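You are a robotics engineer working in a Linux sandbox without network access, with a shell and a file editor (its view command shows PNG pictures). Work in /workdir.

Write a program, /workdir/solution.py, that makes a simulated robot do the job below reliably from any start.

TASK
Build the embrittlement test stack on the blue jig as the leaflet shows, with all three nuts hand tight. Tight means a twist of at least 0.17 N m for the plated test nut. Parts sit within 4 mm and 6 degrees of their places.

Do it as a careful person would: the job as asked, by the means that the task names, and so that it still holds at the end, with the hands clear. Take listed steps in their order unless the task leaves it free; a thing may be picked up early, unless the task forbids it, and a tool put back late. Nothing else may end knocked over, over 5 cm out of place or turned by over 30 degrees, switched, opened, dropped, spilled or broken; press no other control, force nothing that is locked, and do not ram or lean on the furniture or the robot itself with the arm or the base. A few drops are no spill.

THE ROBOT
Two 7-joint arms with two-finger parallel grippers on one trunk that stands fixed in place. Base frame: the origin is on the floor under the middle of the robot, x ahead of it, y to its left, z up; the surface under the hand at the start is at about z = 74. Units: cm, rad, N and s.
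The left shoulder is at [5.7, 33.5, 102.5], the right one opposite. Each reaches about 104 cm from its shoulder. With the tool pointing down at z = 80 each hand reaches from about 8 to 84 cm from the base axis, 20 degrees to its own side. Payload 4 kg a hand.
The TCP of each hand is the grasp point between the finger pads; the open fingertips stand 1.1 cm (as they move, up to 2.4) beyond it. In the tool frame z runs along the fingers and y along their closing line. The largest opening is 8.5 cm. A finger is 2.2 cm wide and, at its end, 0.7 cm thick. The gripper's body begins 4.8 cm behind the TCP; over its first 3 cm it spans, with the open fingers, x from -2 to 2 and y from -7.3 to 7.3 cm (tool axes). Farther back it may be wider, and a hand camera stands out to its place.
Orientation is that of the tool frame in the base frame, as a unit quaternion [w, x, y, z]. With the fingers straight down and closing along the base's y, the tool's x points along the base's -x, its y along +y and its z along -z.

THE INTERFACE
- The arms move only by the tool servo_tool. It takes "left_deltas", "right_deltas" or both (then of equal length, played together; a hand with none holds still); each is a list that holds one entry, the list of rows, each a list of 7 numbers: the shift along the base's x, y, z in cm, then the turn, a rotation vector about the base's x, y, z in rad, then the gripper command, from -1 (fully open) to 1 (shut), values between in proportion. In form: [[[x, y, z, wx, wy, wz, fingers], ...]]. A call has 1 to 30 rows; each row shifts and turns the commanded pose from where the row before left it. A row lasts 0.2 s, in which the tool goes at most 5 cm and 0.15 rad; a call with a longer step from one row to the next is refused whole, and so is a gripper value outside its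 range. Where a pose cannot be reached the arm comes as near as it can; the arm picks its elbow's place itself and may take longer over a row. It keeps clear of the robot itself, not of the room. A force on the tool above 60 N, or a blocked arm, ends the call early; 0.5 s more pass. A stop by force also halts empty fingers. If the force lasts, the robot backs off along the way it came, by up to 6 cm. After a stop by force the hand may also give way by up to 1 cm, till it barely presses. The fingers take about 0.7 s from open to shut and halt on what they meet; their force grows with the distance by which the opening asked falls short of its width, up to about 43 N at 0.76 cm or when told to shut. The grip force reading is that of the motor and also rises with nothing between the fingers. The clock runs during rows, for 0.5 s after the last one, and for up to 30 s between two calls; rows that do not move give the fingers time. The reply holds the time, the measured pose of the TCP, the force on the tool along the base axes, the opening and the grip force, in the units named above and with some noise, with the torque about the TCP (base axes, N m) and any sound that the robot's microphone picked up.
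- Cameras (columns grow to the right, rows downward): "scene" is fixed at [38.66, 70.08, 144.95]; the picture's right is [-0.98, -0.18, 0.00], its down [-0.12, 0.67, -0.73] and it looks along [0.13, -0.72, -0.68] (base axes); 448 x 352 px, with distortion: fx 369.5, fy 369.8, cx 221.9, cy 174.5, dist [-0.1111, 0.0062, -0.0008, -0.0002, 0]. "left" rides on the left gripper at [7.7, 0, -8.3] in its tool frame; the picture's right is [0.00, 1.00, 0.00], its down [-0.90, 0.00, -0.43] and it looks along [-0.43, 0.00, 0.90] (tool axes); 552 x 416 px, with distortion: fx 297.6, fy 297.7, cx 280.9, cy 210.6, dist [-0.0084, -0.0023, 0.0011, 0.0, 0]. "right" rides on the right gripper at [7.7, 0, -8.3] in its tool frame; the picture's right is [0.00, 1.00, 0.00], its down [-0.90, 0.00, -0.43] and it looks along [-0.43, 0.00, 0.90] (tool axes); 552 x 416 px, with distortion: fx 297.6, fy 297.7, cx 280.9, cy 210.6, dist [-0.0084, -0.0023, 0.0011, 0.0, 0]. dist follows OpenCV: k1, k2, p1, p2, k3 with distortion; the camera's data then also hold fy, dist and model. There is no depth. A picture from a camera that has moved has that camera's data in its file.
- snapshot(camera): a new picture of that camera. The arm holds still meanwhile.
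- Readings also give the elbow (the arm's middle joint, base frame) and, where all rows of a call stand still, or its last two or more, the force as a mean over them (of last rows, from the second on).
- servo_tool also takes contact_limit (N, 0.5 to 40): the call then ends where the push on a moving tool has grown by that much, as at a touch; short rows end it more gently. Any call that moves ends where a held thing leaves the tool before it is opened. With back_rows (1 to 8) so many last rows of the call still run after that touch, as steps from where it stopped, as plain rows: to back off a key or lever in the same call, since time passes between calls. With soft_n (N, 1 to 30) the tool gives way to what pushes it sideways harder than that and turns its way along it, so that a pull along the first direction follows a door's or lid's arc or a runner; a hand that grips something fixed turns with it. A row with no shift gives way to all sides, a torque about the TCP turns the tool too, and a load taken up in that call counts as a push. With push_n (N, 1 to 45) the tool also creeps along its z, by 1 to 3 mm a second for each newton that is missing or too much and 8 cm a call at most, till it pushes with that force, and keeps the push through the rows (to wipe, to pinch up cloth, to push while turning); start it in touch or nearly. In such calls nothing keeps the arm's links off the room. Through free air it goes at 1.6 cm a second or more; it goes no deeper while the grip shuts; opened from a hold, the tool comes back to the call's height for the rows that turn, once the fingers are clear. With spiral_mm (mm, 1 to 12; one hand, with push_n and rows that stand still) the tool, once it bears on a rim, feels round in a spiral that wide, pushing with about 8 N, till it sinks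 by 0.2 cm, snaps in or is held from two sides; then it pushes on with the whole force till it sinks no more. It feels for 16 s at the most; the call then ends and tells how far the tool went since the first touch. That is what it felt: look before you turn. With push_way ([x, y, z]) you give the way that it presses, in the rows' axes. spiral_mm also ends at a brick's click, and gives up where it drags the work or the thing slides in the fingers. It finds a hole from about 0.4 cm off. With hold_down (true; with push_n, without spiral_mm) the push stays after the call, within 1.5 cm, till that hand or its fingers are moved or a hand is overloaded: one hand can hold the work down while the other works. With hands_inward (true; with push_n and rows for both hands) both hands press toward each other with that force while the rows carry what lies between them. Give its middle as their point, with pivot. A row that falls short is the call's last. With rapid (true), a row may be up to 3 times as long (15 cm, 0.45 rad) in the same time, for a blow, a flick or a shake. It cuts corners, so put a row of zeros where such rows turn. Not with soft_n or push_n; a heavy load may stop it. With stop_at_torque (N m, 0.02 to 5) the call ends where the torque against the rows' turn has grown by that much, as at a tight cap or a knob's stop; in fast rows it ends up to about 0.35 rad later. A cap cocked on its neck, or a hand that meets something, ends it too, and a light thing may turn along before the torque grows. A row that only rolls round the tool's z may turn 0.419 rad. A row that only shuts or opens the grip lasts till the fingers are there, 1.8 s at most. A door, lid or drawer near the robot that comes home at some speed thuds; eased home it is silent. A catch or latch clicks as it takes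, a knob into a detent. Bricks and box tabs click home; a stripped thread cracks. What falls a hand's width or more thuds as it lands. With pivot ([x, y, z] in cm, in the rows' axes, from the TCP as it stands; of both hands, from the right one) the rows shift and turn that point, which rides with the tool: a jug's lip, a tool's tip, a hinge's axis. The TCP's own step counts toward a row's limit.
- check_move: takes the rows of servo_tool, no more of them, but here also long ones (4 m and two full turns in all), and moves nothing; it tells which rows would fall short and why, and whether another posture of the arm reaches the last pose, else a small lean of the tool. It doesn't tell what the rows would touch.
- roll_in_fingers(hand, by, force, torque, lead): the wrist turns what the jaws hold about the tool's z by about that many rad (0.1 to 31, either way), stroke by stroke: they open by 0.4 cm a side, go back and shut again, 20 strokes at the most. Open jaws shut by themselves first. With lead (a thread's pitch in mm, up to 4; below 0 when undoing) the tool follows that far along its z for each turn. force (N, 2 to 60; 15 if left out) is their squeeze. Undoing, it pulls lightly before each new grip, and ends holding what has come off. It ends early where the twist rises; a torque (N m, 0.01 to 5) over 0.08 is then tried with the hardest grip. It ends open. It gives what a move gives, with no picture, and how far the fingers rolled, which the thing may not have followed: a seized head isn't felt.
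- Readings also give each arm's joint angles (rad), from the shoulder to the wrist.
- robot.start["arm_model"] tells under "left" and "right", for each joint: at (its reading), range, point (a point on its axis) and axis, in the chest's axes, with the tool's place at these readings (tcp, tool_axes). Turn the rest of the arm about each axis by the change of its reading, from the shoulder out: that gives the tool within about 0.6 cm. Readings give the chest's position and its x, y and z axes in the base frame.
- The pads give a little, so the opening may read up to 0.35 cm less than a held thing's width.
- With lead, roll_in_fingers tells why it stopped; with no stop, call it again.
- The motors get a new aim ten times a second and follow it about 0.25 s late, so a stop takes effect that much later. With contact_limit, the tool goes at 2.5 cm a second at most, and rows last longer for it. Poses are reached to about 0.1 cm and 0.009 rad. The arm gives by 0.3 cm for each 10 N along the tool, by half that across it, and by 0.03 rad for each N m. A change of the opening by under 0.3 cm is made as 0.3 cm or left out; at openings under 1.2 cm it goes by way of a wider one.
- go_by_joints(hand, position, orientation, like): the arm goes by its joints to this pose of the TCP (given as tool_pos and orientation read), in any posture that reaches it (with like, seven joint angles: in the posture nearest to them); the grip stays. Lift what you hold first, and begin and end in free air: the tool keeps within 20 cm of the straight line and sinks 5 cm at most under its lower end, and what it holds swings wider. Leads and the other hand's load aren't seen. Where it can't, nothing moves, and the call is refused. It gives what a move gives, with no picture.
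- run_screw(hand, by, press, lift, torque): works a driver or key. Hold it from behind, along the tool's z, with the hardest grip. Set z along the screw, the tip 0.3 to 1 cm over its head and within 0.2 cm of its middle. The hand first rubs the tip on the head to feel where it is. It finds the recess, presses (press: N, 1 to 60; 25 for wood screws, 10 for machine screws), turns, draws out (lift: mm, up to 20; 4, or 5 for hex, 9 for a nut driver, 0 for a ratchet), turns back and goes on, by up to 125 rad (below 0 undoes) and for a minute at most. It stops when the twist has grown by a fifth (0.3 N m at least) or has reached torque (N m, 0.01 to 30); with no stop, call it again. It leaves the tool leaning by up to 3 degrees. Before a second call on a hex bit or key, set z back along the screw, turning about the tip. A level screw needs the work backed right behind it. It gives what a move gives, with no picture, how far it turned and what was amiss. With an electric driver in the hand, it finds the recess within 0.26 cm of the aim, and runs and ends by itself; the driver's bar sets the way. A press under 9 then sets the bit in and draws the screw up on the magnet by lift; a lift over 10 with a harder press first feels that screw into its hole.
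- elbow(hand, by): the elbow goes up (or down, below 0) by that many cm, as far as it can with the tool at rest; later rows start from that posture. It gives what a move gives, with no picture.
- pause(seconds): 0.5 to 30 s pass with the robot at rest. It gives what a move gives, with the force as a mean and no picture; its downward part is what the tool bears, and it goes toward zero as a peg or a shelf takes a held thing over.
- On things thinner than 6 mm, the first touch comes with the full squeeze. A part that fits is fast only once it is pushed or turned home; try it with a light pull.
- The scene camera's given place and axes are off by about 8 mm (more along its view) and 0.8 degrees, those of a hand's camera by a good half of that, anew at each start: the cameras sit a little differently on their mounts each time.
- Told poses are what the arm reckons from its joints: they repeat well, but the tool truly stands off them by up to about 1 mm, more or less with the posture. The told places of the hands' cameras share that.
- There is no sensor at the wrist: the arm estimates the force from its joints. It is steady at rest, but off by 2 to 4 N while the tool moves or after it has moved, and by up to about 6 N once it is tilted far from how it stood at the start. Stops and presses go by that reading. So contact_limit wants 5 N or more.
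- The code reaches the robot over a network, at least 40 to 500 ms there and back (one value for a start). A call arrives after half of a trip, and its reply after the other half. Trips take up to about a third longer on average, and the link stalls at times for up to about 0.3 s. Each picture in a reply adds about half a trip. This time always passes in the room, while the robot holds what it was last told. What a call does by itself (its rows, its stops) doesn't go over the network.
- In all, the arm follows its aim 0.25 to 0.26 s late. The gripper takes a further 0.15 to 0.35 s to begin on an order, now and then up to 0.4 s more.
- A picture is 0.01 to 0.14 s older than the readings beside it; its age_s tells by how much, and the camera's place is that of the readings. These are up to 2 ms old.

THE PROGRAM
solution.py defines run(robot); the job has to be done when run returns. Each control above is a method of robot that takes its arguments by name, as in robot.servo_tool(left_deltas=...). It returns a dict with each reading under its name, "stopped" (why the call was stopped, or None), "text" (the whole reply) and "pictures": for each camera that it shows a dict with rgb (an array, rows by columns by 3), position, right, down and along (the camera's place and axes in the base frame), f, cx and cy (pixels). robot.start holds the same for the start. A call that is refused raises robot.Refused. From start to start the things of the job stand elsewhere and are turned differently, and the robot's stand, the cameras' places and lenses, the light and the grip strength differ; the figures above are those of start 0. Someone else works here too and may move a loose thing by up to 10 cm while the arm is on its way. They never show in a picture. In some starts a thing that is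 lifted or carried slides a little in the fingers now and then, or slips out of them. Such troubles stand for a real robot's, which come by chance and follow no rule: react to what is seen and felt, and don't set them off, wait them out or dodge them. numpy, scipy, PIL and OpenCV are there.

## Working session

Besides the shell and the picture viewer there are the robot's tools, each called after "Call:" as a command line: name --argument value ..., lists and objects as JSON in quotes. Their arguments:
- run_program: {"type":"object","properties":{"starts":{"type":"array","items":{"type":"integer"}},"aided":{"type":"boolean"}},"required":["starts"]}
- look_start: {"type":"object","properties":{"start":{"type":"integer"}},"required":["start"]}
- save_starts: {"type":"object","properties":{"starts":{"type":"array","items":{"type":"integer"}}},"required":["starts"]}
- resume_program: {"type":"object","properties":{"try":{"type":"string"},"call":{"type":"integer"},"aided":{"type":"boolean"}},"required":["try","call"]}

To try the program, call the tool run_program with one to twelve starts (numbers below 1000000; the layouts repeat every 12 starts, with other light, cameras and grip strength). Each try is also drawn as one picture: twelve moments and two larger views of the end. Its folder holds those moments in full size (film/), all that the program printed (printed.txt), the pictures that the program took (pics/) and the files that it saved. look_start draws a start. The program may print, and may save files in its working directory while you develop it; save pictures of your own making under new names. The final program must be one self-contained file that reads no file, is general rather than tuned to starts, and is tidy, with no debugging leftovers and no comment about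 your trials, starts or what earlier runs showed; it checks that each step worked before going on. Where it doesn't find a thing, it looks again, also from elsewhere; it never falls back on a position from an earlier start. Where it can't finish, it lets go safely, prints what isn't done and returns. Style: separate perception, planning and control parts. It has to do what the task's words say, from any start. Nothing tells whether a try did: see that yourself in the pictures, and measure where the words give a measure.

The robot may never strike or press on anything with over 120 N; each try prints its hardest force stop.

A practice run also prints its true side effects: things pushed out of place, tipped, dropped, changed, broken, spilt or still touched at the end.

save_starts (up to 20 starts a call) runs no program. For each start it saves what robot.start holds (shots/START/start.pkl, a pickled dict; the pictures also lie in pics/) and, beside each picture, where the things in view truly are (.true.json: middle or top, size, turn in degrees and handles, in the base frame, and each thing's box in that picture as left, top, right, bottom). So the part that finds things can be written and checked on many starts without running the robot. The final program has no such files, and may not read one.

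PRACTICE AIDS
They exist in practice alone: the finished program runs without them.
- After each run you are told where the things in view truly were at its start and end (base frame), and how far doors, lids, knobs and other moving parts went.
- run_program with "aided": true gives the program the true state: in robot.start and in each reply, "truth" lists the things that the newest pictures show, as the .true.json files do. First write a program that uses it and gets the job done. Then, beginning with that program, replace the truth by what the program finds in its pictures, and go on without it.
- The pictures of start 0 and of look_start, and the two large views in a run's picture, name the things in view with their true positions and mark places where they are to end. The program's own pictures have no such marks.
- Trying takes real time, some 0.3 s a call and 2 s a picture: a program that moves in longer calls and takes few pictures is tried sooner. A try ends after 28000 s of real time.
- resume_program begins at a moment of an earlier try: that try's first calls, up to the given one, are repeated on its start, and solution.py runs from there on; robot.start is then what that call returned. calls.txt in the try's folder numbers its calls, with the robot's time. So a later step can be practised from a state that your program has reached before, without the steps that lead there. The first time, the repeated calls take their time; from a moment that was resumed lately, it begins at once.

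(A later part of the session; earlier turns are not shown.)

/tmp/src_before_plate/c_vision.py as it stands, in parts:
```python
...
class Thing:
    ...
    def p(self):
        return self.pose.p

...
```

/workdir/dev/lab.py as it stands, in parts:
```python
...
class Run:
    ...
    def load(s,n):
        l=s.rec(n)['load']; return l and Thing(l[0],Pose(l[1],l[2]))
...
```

View /workdir/v/last024.png

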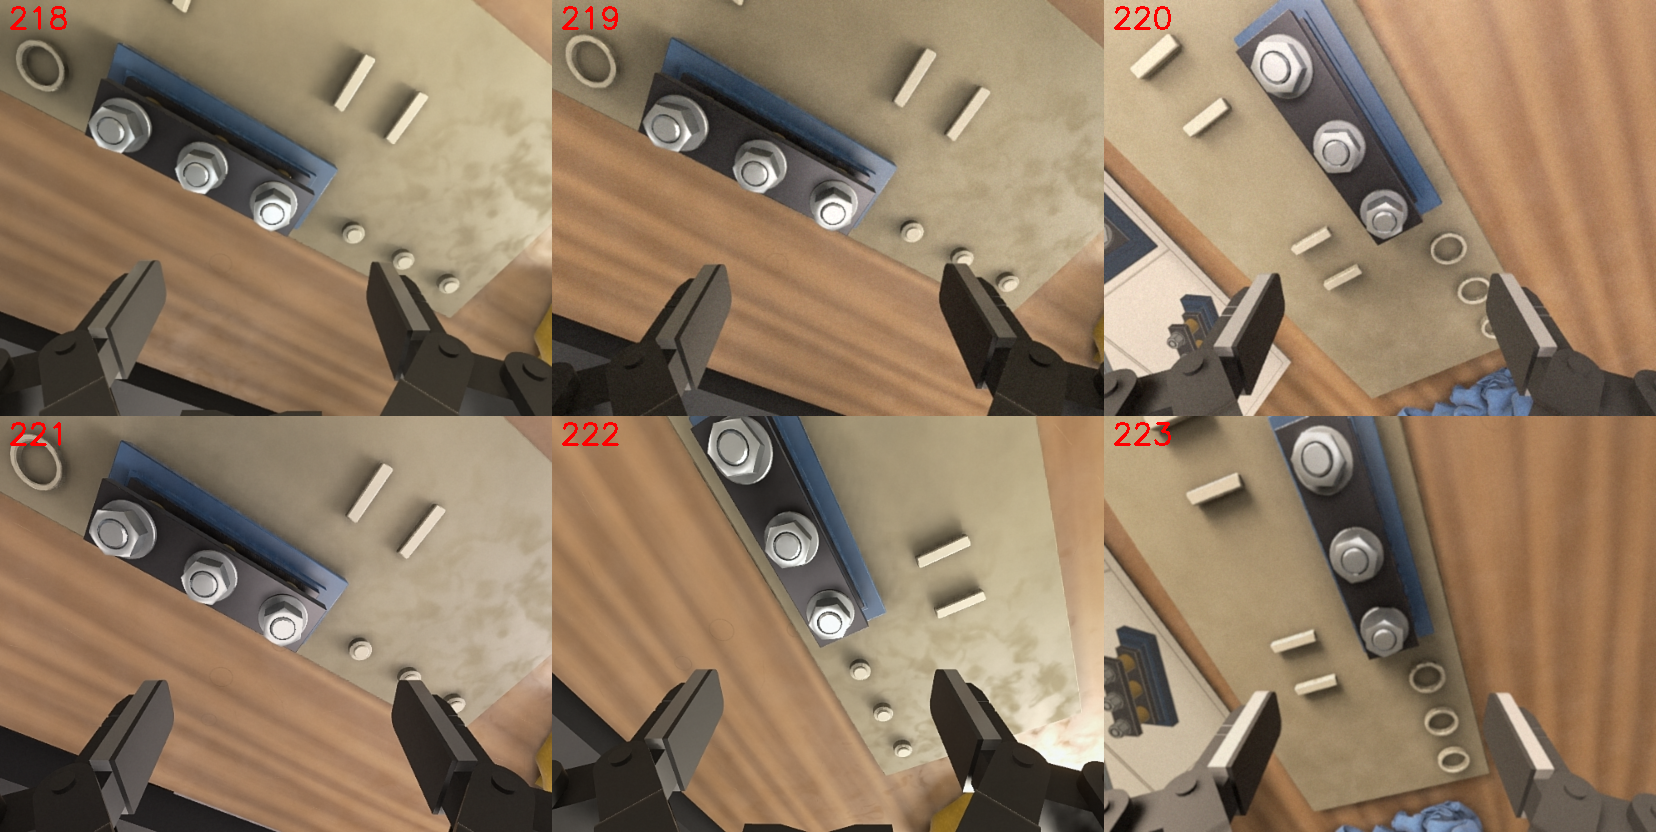

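Call:
run_program --starts '[308,309,310,311,312,313]'

```text
start 308: the program ran to its end; ended at 1123 s after 363 calls; force stops 0; side effects: none; picture: runs/025_start308/film.png
truly, at the start (base frame, cm): hardened plate middle [69.5, 15.0, 76.3], turned -90.0 degrees; hardened plate middle [69.5, -5.0, 76.3], turned -90.0 degrees; plated test bolt middle [78.1, 34.4, 78.7], turned 167.0 degrees; spacer sleeve middle [50.6, 2.8, 75.2], turned 124.0 degrees; hardened washer middle [58.0, -10.5, 76.0], turned -90.0 degrees; plated test bolt middle [64.2, 36.2, 78.7], turned 148.0 degrees; spacer sleeve middle [62.6, 18.9, 76.2], turned -77.0 degrees; hardened washer middle [58.0, -17.0, 76.0], turned -90.0 degrees; plated test bolt middle [77.3, 23.9, 78.7], turned 23.0 degrees; spacer sleeve middle [39.3, 32.4, 75.2], turned -25.0 degrees; hardened washer middle [58.0, -23.5, 76.0], turned -90.0 degrees; plated test nut middle [56.4, -29.8, 74.7], turned -122.0 degrees; plated test nut middle [63.3, -30.2, 74.7], turned 51.0 degrees; plated test nut middle [78.3, -24.7, 75.7], turned -26.0 degrees; bolt jig middle [59.5, 5.0, 76.3], turned -90.0 degrees; beige kit board middle [66.5, 5.0, 75.0], turned -90.0 degrees
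truly, at the end (base frame, cm): hardened plate middle [59.5, 5.0, 78.3], turned -90.0 degrees; hardened plate middle [59.5, 5.1, 81.8], turned -90.0 degrees; plated test bolt middle [59.5, 10.5, 80.5], turned 146.0 degrees; hardened washer middle [59.5, 10.5, 82.5], turned -77.0 degrees; plated test bolt middle [59.5, -0.5, 80.5], turned 86.0 degrees; spacer sleeve middle [59.5, 10.5, 80.0], turned 177.0 degrees; hardened washer middle [59.5, -0.5, 82.5], turned -73.0 degrees; plated test bolt middle [59.5, 5.0, 80.5], turned 27.0 degrees; hardened washer middle [59.6, 5.0, 82.5], turned -63.0 degrees; plated test nut middle [59.5, -0.5, 83.4], turned -63.0 degrees; plated test nut middle [59.5, 5.0, 83.4], turned 139.0 degrees; plated test nut middle [59.5, 10.5, 83.4], turned 148.0 degrees
The stack is built and its three nuts are tight.

start 309: the program ran to its end; ended at 1271 s after 370 calls; force stops 0; side effects: none; picture: runs/025_start309/film.png
truly, at the start (base frame, cm): hardened plate middle [64.5, 15.0, 76.3], turned -90.0 degrees; hardened plate middle [64.5, -5.0, 76.3], turned -90.0 degrees; plated test bolt middle [49.3, 42.4, 77.7], turned 97.0 degrees; spacer sleeve middle [69.7, 37.6, 76.2], turned 110.0 degrees; hardened washer middle [53.0, -10.5, 76.0], turned -90.0 degrees; plated test bolt middle [60.9, 32.4, 78.7], turned -64.0 degrees; spacer sleeve middle [53.0, 37.6, 76.2], turned 176.0 degrees; hardened washer middle [53.0, -17.0, 76.0], turned -90.0 degrees; plated test bolt middle [70.9, 18.2, 78.7], turned -46.0 degrees; spacer sleeve middle [75.2, 31.8, 75.8], turned -141.0 degrees; hardened washer middle [53.0, -23.5, 76.0], turned -90.0 degrees; plated test nut middle [70.3, -25.8, 75.7], turned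 -40.0 degrees; plated test nut middle [50.2, -29.6, 74.7], turned 117.0 degrees; plated test nut middle [64.5, -26.4, 75.7], turned -150.0 degrees; bolt jig middle [54.5, 5.0, 76.3], turned -90.0 degrees; blue t-shirt middle [61.3, 52.2, 78.4], its own corners (two of the hem, then the upper outer ends) [[62.0, 42.8, 74.3], [59.4, 53.2, 74.2], [74.1, 44.1, 75.2], [55.3, 45.3, 74.1]], the middle of its top edge [64.4, 63.2, 74.5], 12% lying open
truly, at the end (base frame, cm): hardened plate middle [54.5, 4.9, 78.3], turned -90.0 degrees; hardened plate middle [54.5, 5.0, 81.8], turned -90.0 degrees; plated test bolt middle [54.5, 5.0, 80.5], turned 87.0 degrees; spacer sleeve middle [54.4, -0.5, 80.0], turned 65.0 degrees; hardened washer middle [54.5, 5.0, 82.5], turned -77.0 degrees; spacer sleeve middle [54.5, 10.5, 80.0], turned 131.0 degrees; hardened washer middle [54.5, 10.5, 82.5], turned -76.0 degrees; plated test bolt middle [54.5, -0.5, 80.5], turned -94.0 degrees; spacer sleeve middle [54.5, 5.0, 80.0], turned 90.0 degrees; hardened washer middle [54.5, -0.5, 82.5], turned -79.0 degrees; plated test nut middle [54.5, -0.5, 83.4], turned -1.0 degrees; plated test nut middle [54.5, 5.0, 83.4], turned -163.0 degrees; plated test nut middle [54.5, 10.5, 83.4], turned -108.0 degrees; yellow duster middle [56.7, -43.9, 75.8], its own corners [[60.4, -36.7, 74.1], [64.5, -48.1, 74.1], [59.3, -51.4, 75.6], [48.5, -44.9, 74.1]], 23% lying open; blue t-shirt middle [61.3, 52.2, 78.4], its own corners (two of the hem, then the upper outer ends) [[62.0, 42.8, 74.3], [59.4, 53.2, 74.2], [74.1, 44.1, 75.2], [55.3, 45.3, 74.1]], the middle of its top edge [64.4, 63.2, 74.5], 12% lying open
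The stack is built and its three nuts are tight.

start 310: the program ran to its end; ended at 1251 s after 416 calls; force stops 0; side effects: none; picture: runs/025_start310/film.png
truly, at the start (base frame, cm): hardened plate middle [69.5, 5.0, 76.3], turned -90.0 degrees; hardened plate middle [69.5, -15.0, 76.3], turned -90.0 degrees; plated test bolt middle [78.5, 22.0, 78.7], turned 169.0 degrees; spacer sleeve middle [60.6, 8.0, 76.2], turned 3.0 degrees; hardened washer middle [58.0, -20.5, 76.0], turned -90.0 degrees; plated test bolt middle [76.7, 3.4, 78.7], turned 116.0 degrees; spacer sleeve middle [56.8, 27.5, 76.2], turned -169.0 degrees; hardened washer middle [58.0, -27.0, 76.0], turned -90.0 degrees; plated test bolt middle [48.4, -10.8, 75.0], turned 177.0 degrees; spacer sleeve middle [75.0, 9.1, 76.2], turned -19.0 degrees; hardened washer middle [58.0, -33.5, 76.0], turned -90.0 degrees; plated test nut middle [76.7, -28.4, 75.7], turned 10.0 degrees; plated test nut middle [71.6, -35.2, 75.7], turned 92.0 degrees; plated test nut middle [62.2, -40.0, 74.7], turned 36.0 degrees; bolt jig middle [59.5, -5.0, 76.3], turned -90.0 degrees; beige kit board middle [66.5, -5.0, 75.0], turned -90.0 degrees
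truly, at the end (base frame, cm): hardened plate middle [59.5, -5.1, 81.8], turned -90.0 degrees; hardened plate middle [59.5, -5.1, 78.3], turned -90.0 degrees; plated test bolt middle [59.5, -10.5, 80.5], turned 146.0 degrees; spacer sleeve middle [59.5, -5.0, 80.0], turned -117.0 degrees; hardened washer middle [59.5, 0.5, 82.5], turned -73.0 degrees; plated test bolt middle [59.5, -5.0, 80.5], turned 27.0 degrees; spacer sleeve middle [59.5, -10.6, 80.0], turned 116.0 degrees; hardened washer middle [59.5, -10.6, 82.5], turned -74.0 degrees; plated test bolt middle [59.5, 0.5, 80.5], turned 26.0 degrees; spacer sleeve middle [59.5, 0.4, 80.0], turned -45.0 degrees; plated test nut middle [59.5, 0.5, 83.4], turned 58.0 degrees; plated test nut middle [59.5, -5.0, 83.4], turned 119.0 degrees; plated test nut middle [59.5, -10.5, 83.4], turned 118.0 degrees
Trying anew: the bolt does not go into its place
Trying anew: the nut is not to be seen where it was
The stack is built and its three nuts are tight.

start 311: the program ran to its end; ended at 1167 s after 371 calls; force stops 0; side effects: none; picture: runs/025_start311/film.png
truly, at the start (base frame, cm): hardened plate middle [64.5, 5.0, 76.3], turned -90.0 degrees; hardened plate middle [64.5, -15.0, 76.3], turned -90.0 degrees; plated test bolt middle [70.9, -0.7, 78.7], turned -72.0 degrees; spacer sleeve middle [58.8, 13.8, 76.2], turned -117.0 degrees; hardened washer middle [53.0, -20.5, 76.0], turned -90.0 degrees; plated test bolt middle [35.4, 11.8, 77.7], turned 13.0 degrees; spacer sleeve middle [59.8, 20.3, 76.2], turned 22.0 degrees; hardened washer middle [53.0, -27.0, 76.0], turned -90.0 degrees; plated test bolt middle [71.7, 30.9, 77.7], turned 117.0 degrees; spacer sleeve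 middle [49.7, 24.9, 76.2], turned 178.0 degrees; hardened washer middle [53.0, -33.5, 76.0], turned -90.0 degrees; plated test nut middle [47.6, 0.0, 74.7], turned -69.0 degrees; plated test nut middle [71.3, -11.2, 75.7], turned -75.0 degrees; plated test nut middle [71.0, -33.0, 75.7], turned 123.0 degrees; bolt jig middle [54.5, -5.0, 76.3], turned -90.0 degrees; beige kit board middle [61.5, -5.0, 75.0], turned -90.0 degrees
truly, at the end (base frame, cm): hardened plate middle [54.5, -5.1, 78.3], turned -90.0 degrees; hardened plate middle [54.5, -5.0, 81.8], turned -90.0 degrees; plated test bolt middle [54.5, -10.5, 80.5], turned -93.0 degrees; hardened washer middle [54.6, -5.0, 82.5], turned -73.0 degrees; plated test bolt middle [54.5, -5.0, 80.5], turned 27.0 degrees; hardened washer middle [54.6, -10.5, 82.5], turned -72.0 degrees; plated test bolt middle [54.5, 0.5, 80.5], turned 86.0 degrees; hardened washer middle [54.5, 0.5, 82.5], turned -45.0 degrees; plated test nut middle [54.5, -5.0, 83.4], turned -104.0 degrees; plated test nut middle [54.5, 0.5, 83.4], turned 71.0 degrees; plated test nut middle [54.5, -10.5, 83.4], turned 116.0 degrees; yellow duster middle [56.7, -53.9, 75.8], its own corners [[60.4, -46.7, 74.1], [64.5, -58.1, 74.1], [59.3, -61.4, 75.6], [48.5, -54.9, 74.1]], 23% lying open; blue t-shirt middle [61.3, 42.2, 78.4], its own corners (two of the hem, then the upper outer ends) [[62.0, 32.8, 74.3], [59.4, 43.2, 74.2], [74.1, 34.1, 75.2], [55.3, 35.3, 74.1]], the middle of its top edge [64.4, 53.2, 74.5], 12% lying open
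The stack is built and its three nuts are tight.

start 312: the program ran to its end; ended at 1292 s after 414 calls; force stops 0; side effects: none; picture: runs/025_start312/film.png
truly, at the start (base frame, cm): hardened plate middle [69.5, 5.0, 76.3], turned -90.0 degrees; hardened plate middle [69.5, -15.0, 76.3], turned -90.0 degrees; plated test bolt middle [52.4, -8.1, 77.7], turned 179.0 degrees; spacer sleeve middle [75.0, 23.6, 76.2], turned 140.0 degrees; hardened washer middle [58.0, -20.5, 76.0], turned -90.0 degrees; plated test bolt middle [57.8, 32.2, 75.0], turned -63.0 degrees; spacer sleeve middle [67.5, 18.5, 76.2], turned 35.0 degrees; hardened washer middle [58.0, -27.0, 76.0], turned -90.0 degrees; plated test bolt middle [50.2, 26.0, 77.7], turned 162.0 degrees; spacer sleeve middle [44.0, 2.3, 75.2], turned -112.0 degrees; hardened washer middle [58.0, -33.5, 76.0], turned -90.0 degrees; plated test nut middle [74.2, -34.5, 75.7], turned -150.0 degrees; plated test nut middle [53.0, -31.4, 75.3], turned 103.0 degrees; plated test nut middle [67.2, -42.1, 74.7], turned 68.0 degrees; blue t-shirt middle [66.0, 42.3, 78.1], its own corners (two of the hem, then the upper outer ends) [[67.0, 32.8, 74.3], [64.3, 43.3, 74.2], [79.2, 34.2, 75.2], [60.4, 35.4, 74.1]], the middle of its top edge [69.5, 53.2, 74.4], 12% lying open; bolt jig middle [59.5, -5.0, 76.3], turned -90.0 degrees
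truly, at the end (base frame, cm): hardened plate middle [59.5, -5.1, 81.8], turned -90.0 degrees; hardened plate middle [59.6, -5.1, 78.3], turned -90.0 degrees; plated test bolt middle [59.5, -10.5, 80.5], turned -153.0 degrees; spacer sleeve middle [59.5, 0.4, 80.0], turned 110.0 degrees; hardened washer middle [59.5, -5.0, 82.5], turned -73.0 degrees; plated test bolt middle [59.5, -5.0, 80.5], turned 27.0 degrees; spacer sleeve middle [59.5, -10.6, 80.0], turned 75.0 degrees; hardened washer middle [59.6, 0.4, 82.5], turned -74.0 degrees; plated test bolt middle [59.5, 0.5, 80.5], turned 146.0 degrees; spacer sleeve middle [59.5, -5.1, 80.0], turned -112.0 degrees; hardened washer middle [59.5, -10.5, 82.5], turned -60.0 degrees; plated test nut middle [59.5, -5.0, 83.4], turned -120.0 degrees; plated test nut middle [59.5, 0.5, 83.4], turned 117.0 degrees; plated test nut middle [59.5, -10.5, 83.4], turned 117.0 degrees
Trying anew: the nut is not to be seen where it was
The stack is built and its three nuts are tight.

start 313: the program ran to its end; ended at 1220 s after 417 calls; force stops 0; side effects: none; picture: runs/025_start313/film.png
truly, at the start (base frame, cm): hardened plate middle [69.5, 5.0, 76.3], turned -90.0 degrees; hardened plate middle [69.5, -15.0, 76.3], turned -90.0 degrees; plated test bolt middle [46.1, -12.8, 77.7], turned -130.0 degrees; spacer sleeve middle [75.6, 8.0, 76.2], turned 92.0 degrees; hardened washer middle [58.0, -20.5, 76.0], turned -90.0 degrees; plated test bolt middle [48.2, 24.0, 75.0], turned -83.0 degrees; spacer sleeve middle [73.7, 22.0, 76.2], turned -96.0 degrees; hardened washer middle [58.0, -27.0, 76.0], turned -90.0 degrees; plated test bolt middle [62.6, 10.3, 78.7], turned 170.0 degrees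; spacer sleeve middle [71.7, 30.8, 75.2], turned -35.0 degrees; hardened washer middle [58.0, -33.5, 76.0], turned -90.0 degrees; plated test nut middle [72.7, -25.9, 75.7], turned -18.0 degrees; plated test nut middle [58.2, -41.9, 74.7], turned 119.0 degrees; plated test nut middle [66.6, -33.6, 75.7], turned 135.0 degrees; bolt jig middle [59.5, -5.0, 76.3], turned -90.0 degrees; beige kit board middle [66.5, -5.0, 75.0], turned -90.0 degrees
truly, at the end (base frame, cm): hardened plate middle [59.6, -5.1, 81.8], turned -90.0 degrees; hardened plate middle [59.4, -5.1, 78.3], turned -90.0 degrees; plated test bolt middle [59.5, -10.5, 80.5], turned -154.0 degrees; spacer sleeve middle [59.4, -10.6, 80.0], turned 90.0 degrees; hardened washer middle [59.5, -10.6, 82.5], turned -69.0 degrees; plated test bolt middle [59.5, -5.0, 80.5], turned -153.0 degrees; spacer sleeve middle [59.5, 0.4, 80.0], turned -125.0 degrees; hardened washer middle [59.5, -5.0, 82.5], turned -73.0 degrees; plated test bolt middle [59.5, 0.5, 80.5], turned 146.0 degrees; spacer sleeve middle [59.6, -5.0, 80.0], turned -134.0 degrees; hardened washer middle [59.5, 0.4, 82.5], turned -60.0 degrees; plated test nut middle [59.5, 0.5, 83.4], turned 117.0 degrees; plated test nut middle [59.5, -10.5, 83.4], turned 178.0 degrees; plated test nut middle [59.5, -5.0, 83.4], turned 179.0 degrees
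Trying anew: the bolt does not go into its place
Trying anew: the sleeve slipped out of the left hand
The stack is built and its three nuts are tight.
```

```bash
cd /workdir; head -5 runs/024_start218/calls.txt | cut -c1-220; grep -n -i "roll" runs/024_start218/calls.txt | cut -c1-300; ls runs/024_start218/film runs/024_start218/pics | head -30; cat runs/024_start218/pics/498_right.json | cut -c1-600
```

```text
1 2.3 s go_by_joints
2 5.9 s go_by_joints
3 8.9 s servo_tool
4 9.1 s snapshot
5 11.2 s servo_tool
374:374 745.6 s roll_in_fingers
375:375 806.0 s roll_in_fingers
376:376 857.5 s roll_in_fingers
396:396 950.6 s roll_in_fingers
397:397 1010.8 s roll_in_fingers
398:398 1062.3 s roll_in_fingers
440:440 1212.4 s roll_in_fingers
441:441 1273.2 s roll_in_fingers
442:442 1324.2 s roll_in_fingers
runs/024_start218/film:
00_0s.png
01_43s.png
02_69s.png
03_138s.png
04_206s.png
05_285s.png
06_357s.png
07_492s.png
08_676s.png
09_1011s.png
10_1122s.png
11_1334s.png

runs/024_start218/pics:
000_left.json
000_left.png
000_right.json
000_right.png
000_scene.json
000_scene.png
005_left.json
005_left.png
008_left.json
008_left.png
010_left.json
010_left.png
013_left.json
013_left.png
015_left.json
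{"position": [61.91, -1.23, 101.53], "right": [0.4962, -0.8682, -0.0002], "down": [-0.7847, -0.4485, 0.4278], "along": [-0.3716, -0.2121, -0.9039], "f": 297.6, "cx": 280.9, "cy": 210.6, "fy": 297.7, "dist": [-0.0084, -0.0023, 0.0011, 0.0, 0], "model": "radial", "age_s": 0.023}
```

```bash
cd /workdir; cat src/*.py | cmp - solution.py && echo "plain build"; python3 - <<'E'
import glob, cv2, json, numpy as np
runs=[f'runs/024_start{s}' for s in range(218,224)]+[f'runs/025_start{s}' for s in range(308,314)]
ims=[]
for r in runs[6:]:
    fs=sorted(f for f in glob.glob(r+'/pics/*.png') if 'scene' not in f)
    im=cv2.imread(fs[-1]); cv2.putText(im,r[-3:],(8,28),0,1,(0,0,255),2); ims.append(im)
cv2.imwrite('v/last025.png',np.vstack([np.hstack(ims[:3]),np.hstack(ims[3:])]))
jigs={218:(54.5,0),219:(54.5,0),220:(59.5,-5),221:(59.5,5),222:(54.5,5),223:(59.5,10),308:(59.5,5),309:(54.5,5),310:(59.5,-5),311:(54.5,-5),312:(59.5,-5),313:(59.5,-5)}
out=[]
for r in runs:
    jx,jy=jigs[int(r[-3:])]
    best=None
    for f in sorted(f for f in glob.glob(r+'/pics/*.png') if 'scene' not in f):
        j=json.load(open(f[:-4]+'.json')); im=cv2.imread(f)
        R=np.array([j['right'],j['down'],j['along']]); p=np.array(j['position'])
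        def pr(q):
            l=R@(np.array(q)-p); return None if l[2]<5 else np.array([l[0]/l[2]*j['f']+j['cx'],l[1]/l[2]*j['f']+j['cy']])
        uv=[pr([jx,jy+k*5.5,81.2]) for k in (-1,0,1)]
        if any(u is None or not(25<u[0]<527 and 25<u[1]<330) for u in uv): continue
        hsv=cv2.cvtColor(im,cv2.COLOR_BGR2HSV)
        m=(hsv[...,0]>17)&(hsv[...,0]<32)&(hsv[...,1]>130)
        sc=min(m[int(u[1])-22:int(u[1])+22,int(u[0])-22:int(u[0])+22].mean() for u in uv)
        if best is None or sc>best[0]: best=(sc,f,uv[1],im)
    sc,f,c,im=best; print(f,round(sc,2))
    im=cv2.getRectSubPix(im,(340,260),(float(c[0]),float(c[1]))); cv2.putText(im,r[-3:],(8,24),0,0.8,(0,0,255),2); out.append(im)
cv2.imwrite('v/sleeves_final.png',np.vstack([np.hstack(out[i:i+4]) for i in (0,4,8)]))
E
```

```text
plain build
runs/024_start218/pics/315_left.png 0.26
runs/024_start219/pics/248_left.png 0.3
runs/024_start220/pics/000_left.png 0.0
runs/024_start221/pics/311_left.png 0.12
runs/024_start222/pics/224_left.png 0.28
runs/024_start223/pics/231_left.png 0.32
runs/025_start308/pics/227_left.png 0.2
runs/025_start309/pics/255_left.png 0.33
runs/025_start310/pics/291_left.png 0.26
runs/025_start311/pics/227_left.png 0.21
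runs/025_start312/pics/399_right.png 0.01
runs/025_start313/pics/305_left.png 0.18
```

View /workdir/v/last025.png

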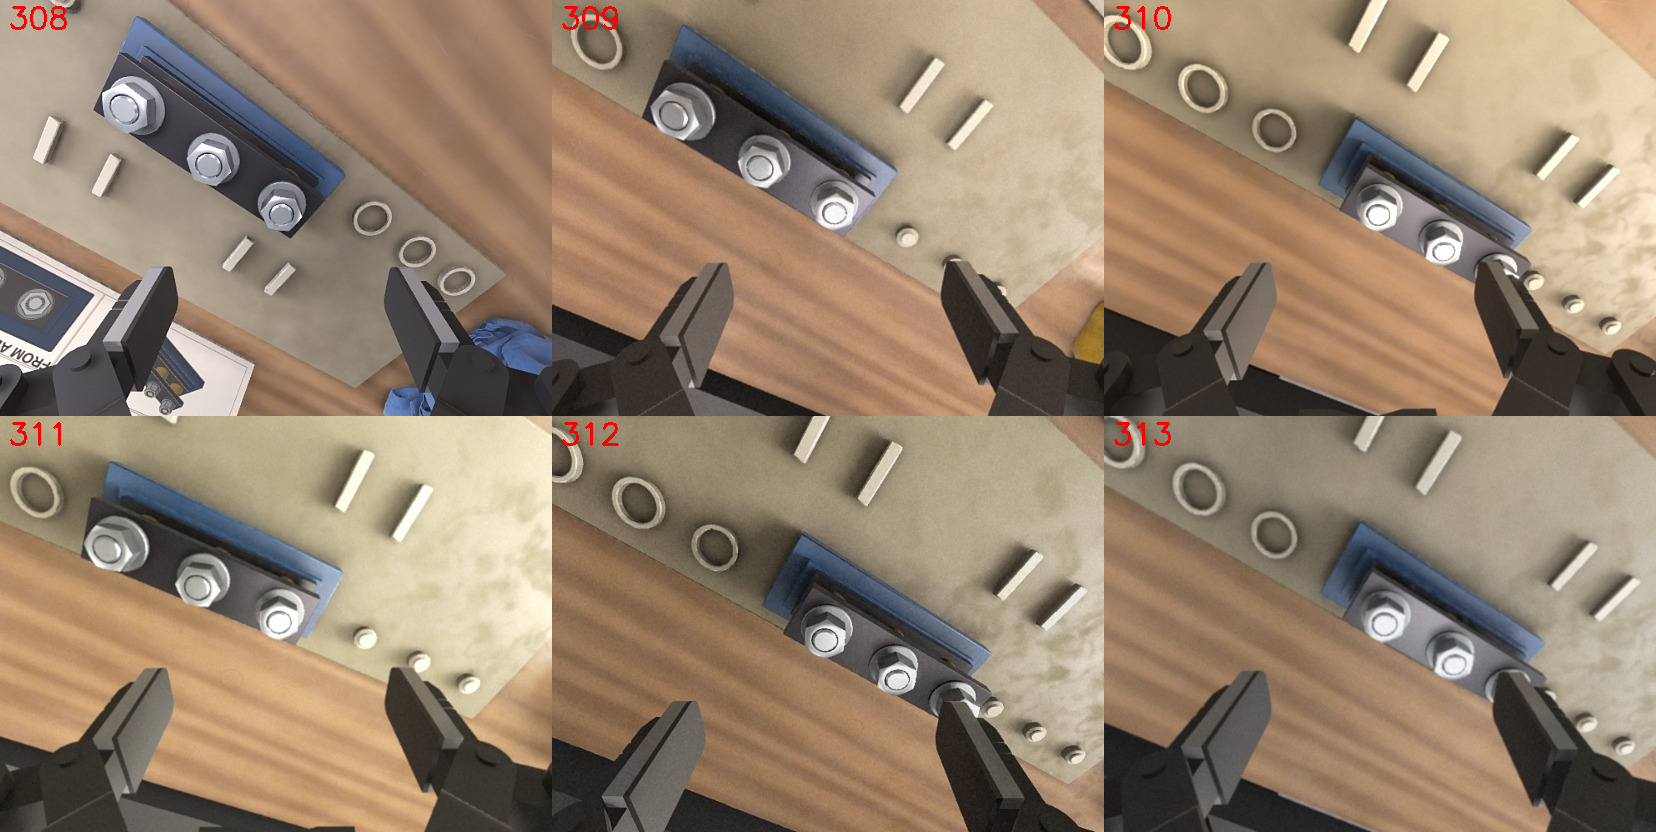

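View /workdir/v/sleeves_final.png

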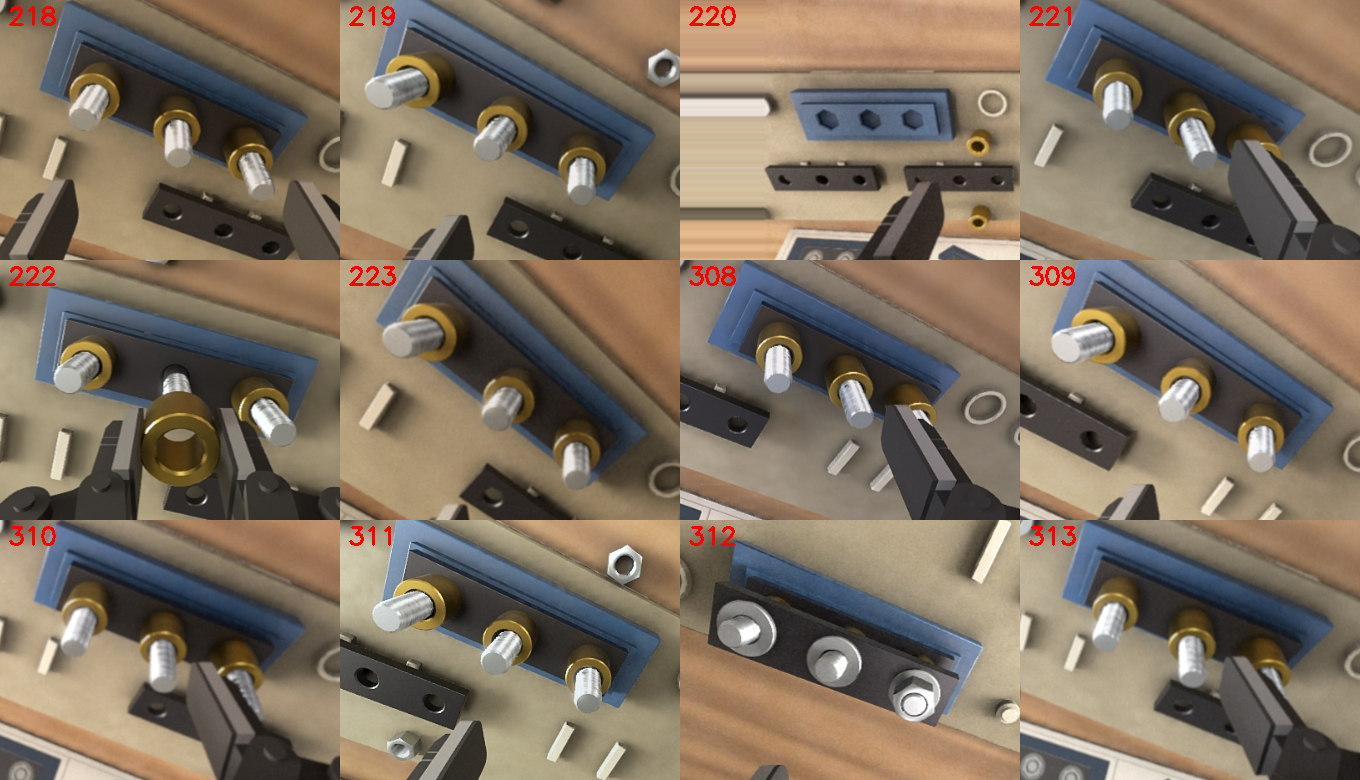

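```bash
cd /workdir; python3 - <<'E'
import glob, cv2, json, numpy as np
def pics(r): return sorted(f for f in glob.glob(r+'/pics/*.png') if 'scene' not in f)
def tile(f,s=0.5):
    im=cv2.resize(cv2.imread(f),None,fx=s,fy=s,interpolation=cv2.INTER_AREA); cv2.putText(im,f.split('/')[1][-3:]+' '+f.split('/')[-1][:3],(4,16),0,0.55,(0,0,255),2); return im
a=[f for f in pics('runs/024_start220') if 215<=int(f.split('/')[-1][:3])<=275][:12]
b=[f for f in pics('runs/024_start222') if 224<=int(f.split('/')[-1][:3])][:6]
t=[tile(f) for f in a+b]
while len(t)%6: t.append(np.zeros_like(t[0]))
cv2.imwrite('v/sl2.png',np.vstack([np.hstack(t[i:i+6]) for i in range(0,len(t),6)]))
for r in ('runs/025_start310','runs/025_start313'):
    L=[l.split() for l in open(r+'/calls.txt')]
    print(r,' '.join(f"{l[0]}:{l[3][:2]}{float(l[1])-float(p[1]):.0f}" for p,l in zip(L[70:170],L[71:171])))
E
```

```text
runs/025_start310 72:se17 73:se1 74:se2 75:se1 76:ch0 77:se4 78:sn0 79:ch0 80:se4 81:sn0 82:se1 83:se2 84:se2 85:se1 86:se1 87:se2 88:sn0 89:se5 90:sn0 91:se2 92:sn0 93:se4 94:sn0 95:se4 96:go2 97:ch0 98:se4 99:sn0 100:se1 101:se2 102:se2 103:se1 104:ch0 105:se4 106:sn0 107:se2 108:se2 109:se2 110:se1 111:se2 112:sn0 113:se2 114:sn0 115:se4 116:sn0 117:se7 118:go3 119:ch0 120:se5 121:sn0 122:se1 123:se2 124:se2 125:se1 126:ch0 127:se6 128:sn0 129:se1 130:se2 131:se2 132:se1 133:se3 134:sn0 135:se4 136:sn0 137:ch0 138:se4 139:sn0 140:se1 141:se2 142:se2 143:se1 144:ch0 145:se3 146:sn0 147:se2 148:se2 149:se18 150:se2 151:se1 152:se2 153:sn0 154:se2 155:sn0 156:se5 157:sn0 158:ch1 159:se2 160:sn0 161:se1 162:se3 163:se2 164:se1 165:ch0 166:se4 167:sn0 168:se2 169:se2 170:se2 171:se1
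runs/025_start313 72:se1 73:se2 74:sn0 75:se4 76:se4 77:sn0 78:se3 79:sn0 80:ch1 81:se4 82:sn0 83:se1 84:se2 85:se2 86:se1 87:ch0 88:se3 89:sn0 90:se2 91:se2 92:se2 93:se1 94:se1 95:sn0 96:se3 97:sn0 98:se4 99:sn0 100:se7 101:go2 102:ch0 103:se7 104:sn0 105:se1 106:se2 107:se2 108:se1 109:ch0 110:se6 111:sn0 112:se1 113:se2 114:se2 115:se2 116:se3 117:sn0 118:se4 119:sn0 120:ch1 121:se3 122:sn0 123:se1 124:se2 125:se2 126:se1 127:ch0 128:se3 129:sn0 130:se2 131:se2 132:se17 133:se1 134:se2 135:se1 136:ch0 137:se4 138:sn0 139:se1 140:se2 141:se2 142:se1 143:se1 144:se2 145:sn0 146:se3 147:sn0 148:se2 149:sn0 150:se4 151:sn0 152:ch0 153:se2 154:sn0 155:se1 156:se2 157:se2 158:se1 159:ch0 160:se3 161:sn0 162:se2 163:se2 164:se2 165:se1 166:se2 167:sn0 168:se2 169:sn0 170:se4 171:sn0
```

View /workdir/v/sl2.png

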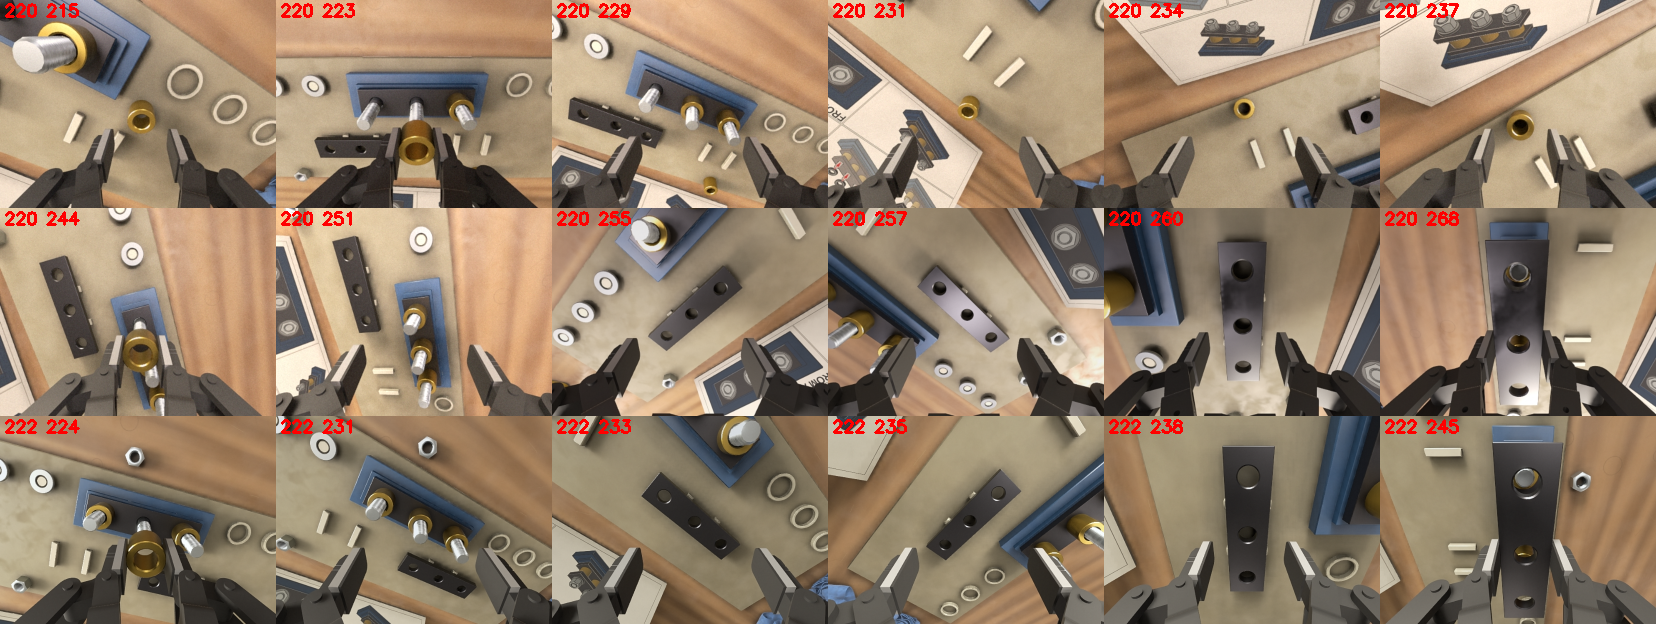

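```bash
cd /workdir; python3 - <<'E'
import glob, cv2, json, numpy as np
def pics(r): return sorted(f for f in glob.glob(r+'/pics/*.png') if 'scene' not in f)
def tile(f,s=0.6):
    im=cv2.resize(cv2.imread(f),None,fx=s,fy=s,interpolation=cv2.INTER_AREA); cv2.putText(im,f.split('/')[1][-3:]+' '+f.split('/')[-1][:3],(4,16),0,0.55,(0,0,255),2); return im
t=[]
for r,call in (('runs/025_start310',72),('runs/025_start310',149),('runs/025_start313',132)):
    L=[l.split() for l in open(r+'/calls.txt')]
    n=sum(1 for l in L if int(l[0])<call and l[3].startswith('snap'))
    P=[f for f in pics(r) if not f.split('/')[-1].startswith('000')]
    print(r,call,n,len(P),sum(1 for l in L if l[3].startswith('snap')))
    t+=[tile(f) for f in P[n-3:n+2]]
cv2.imwrite('v/br.png',np.vstack([np.hstack(t[i:i+5]) for i in range(0,len(t),5)]))
E
```

```text
runs/025_start310 72 25 108 108
runs/025_start310 149 42 108 108
runs/025_start313 132 39 107 107
```

View /workdir/v/br.png

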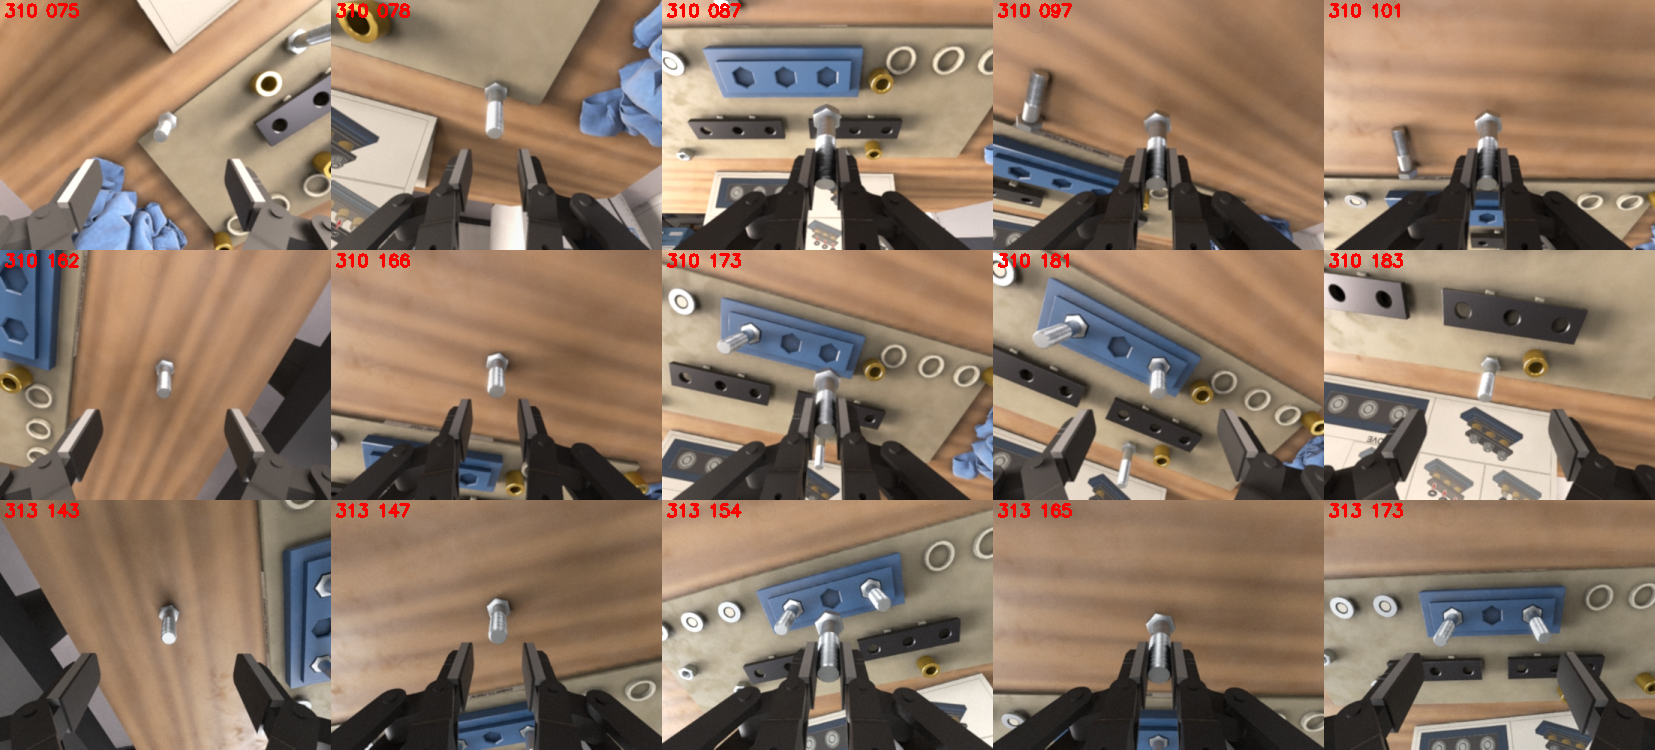

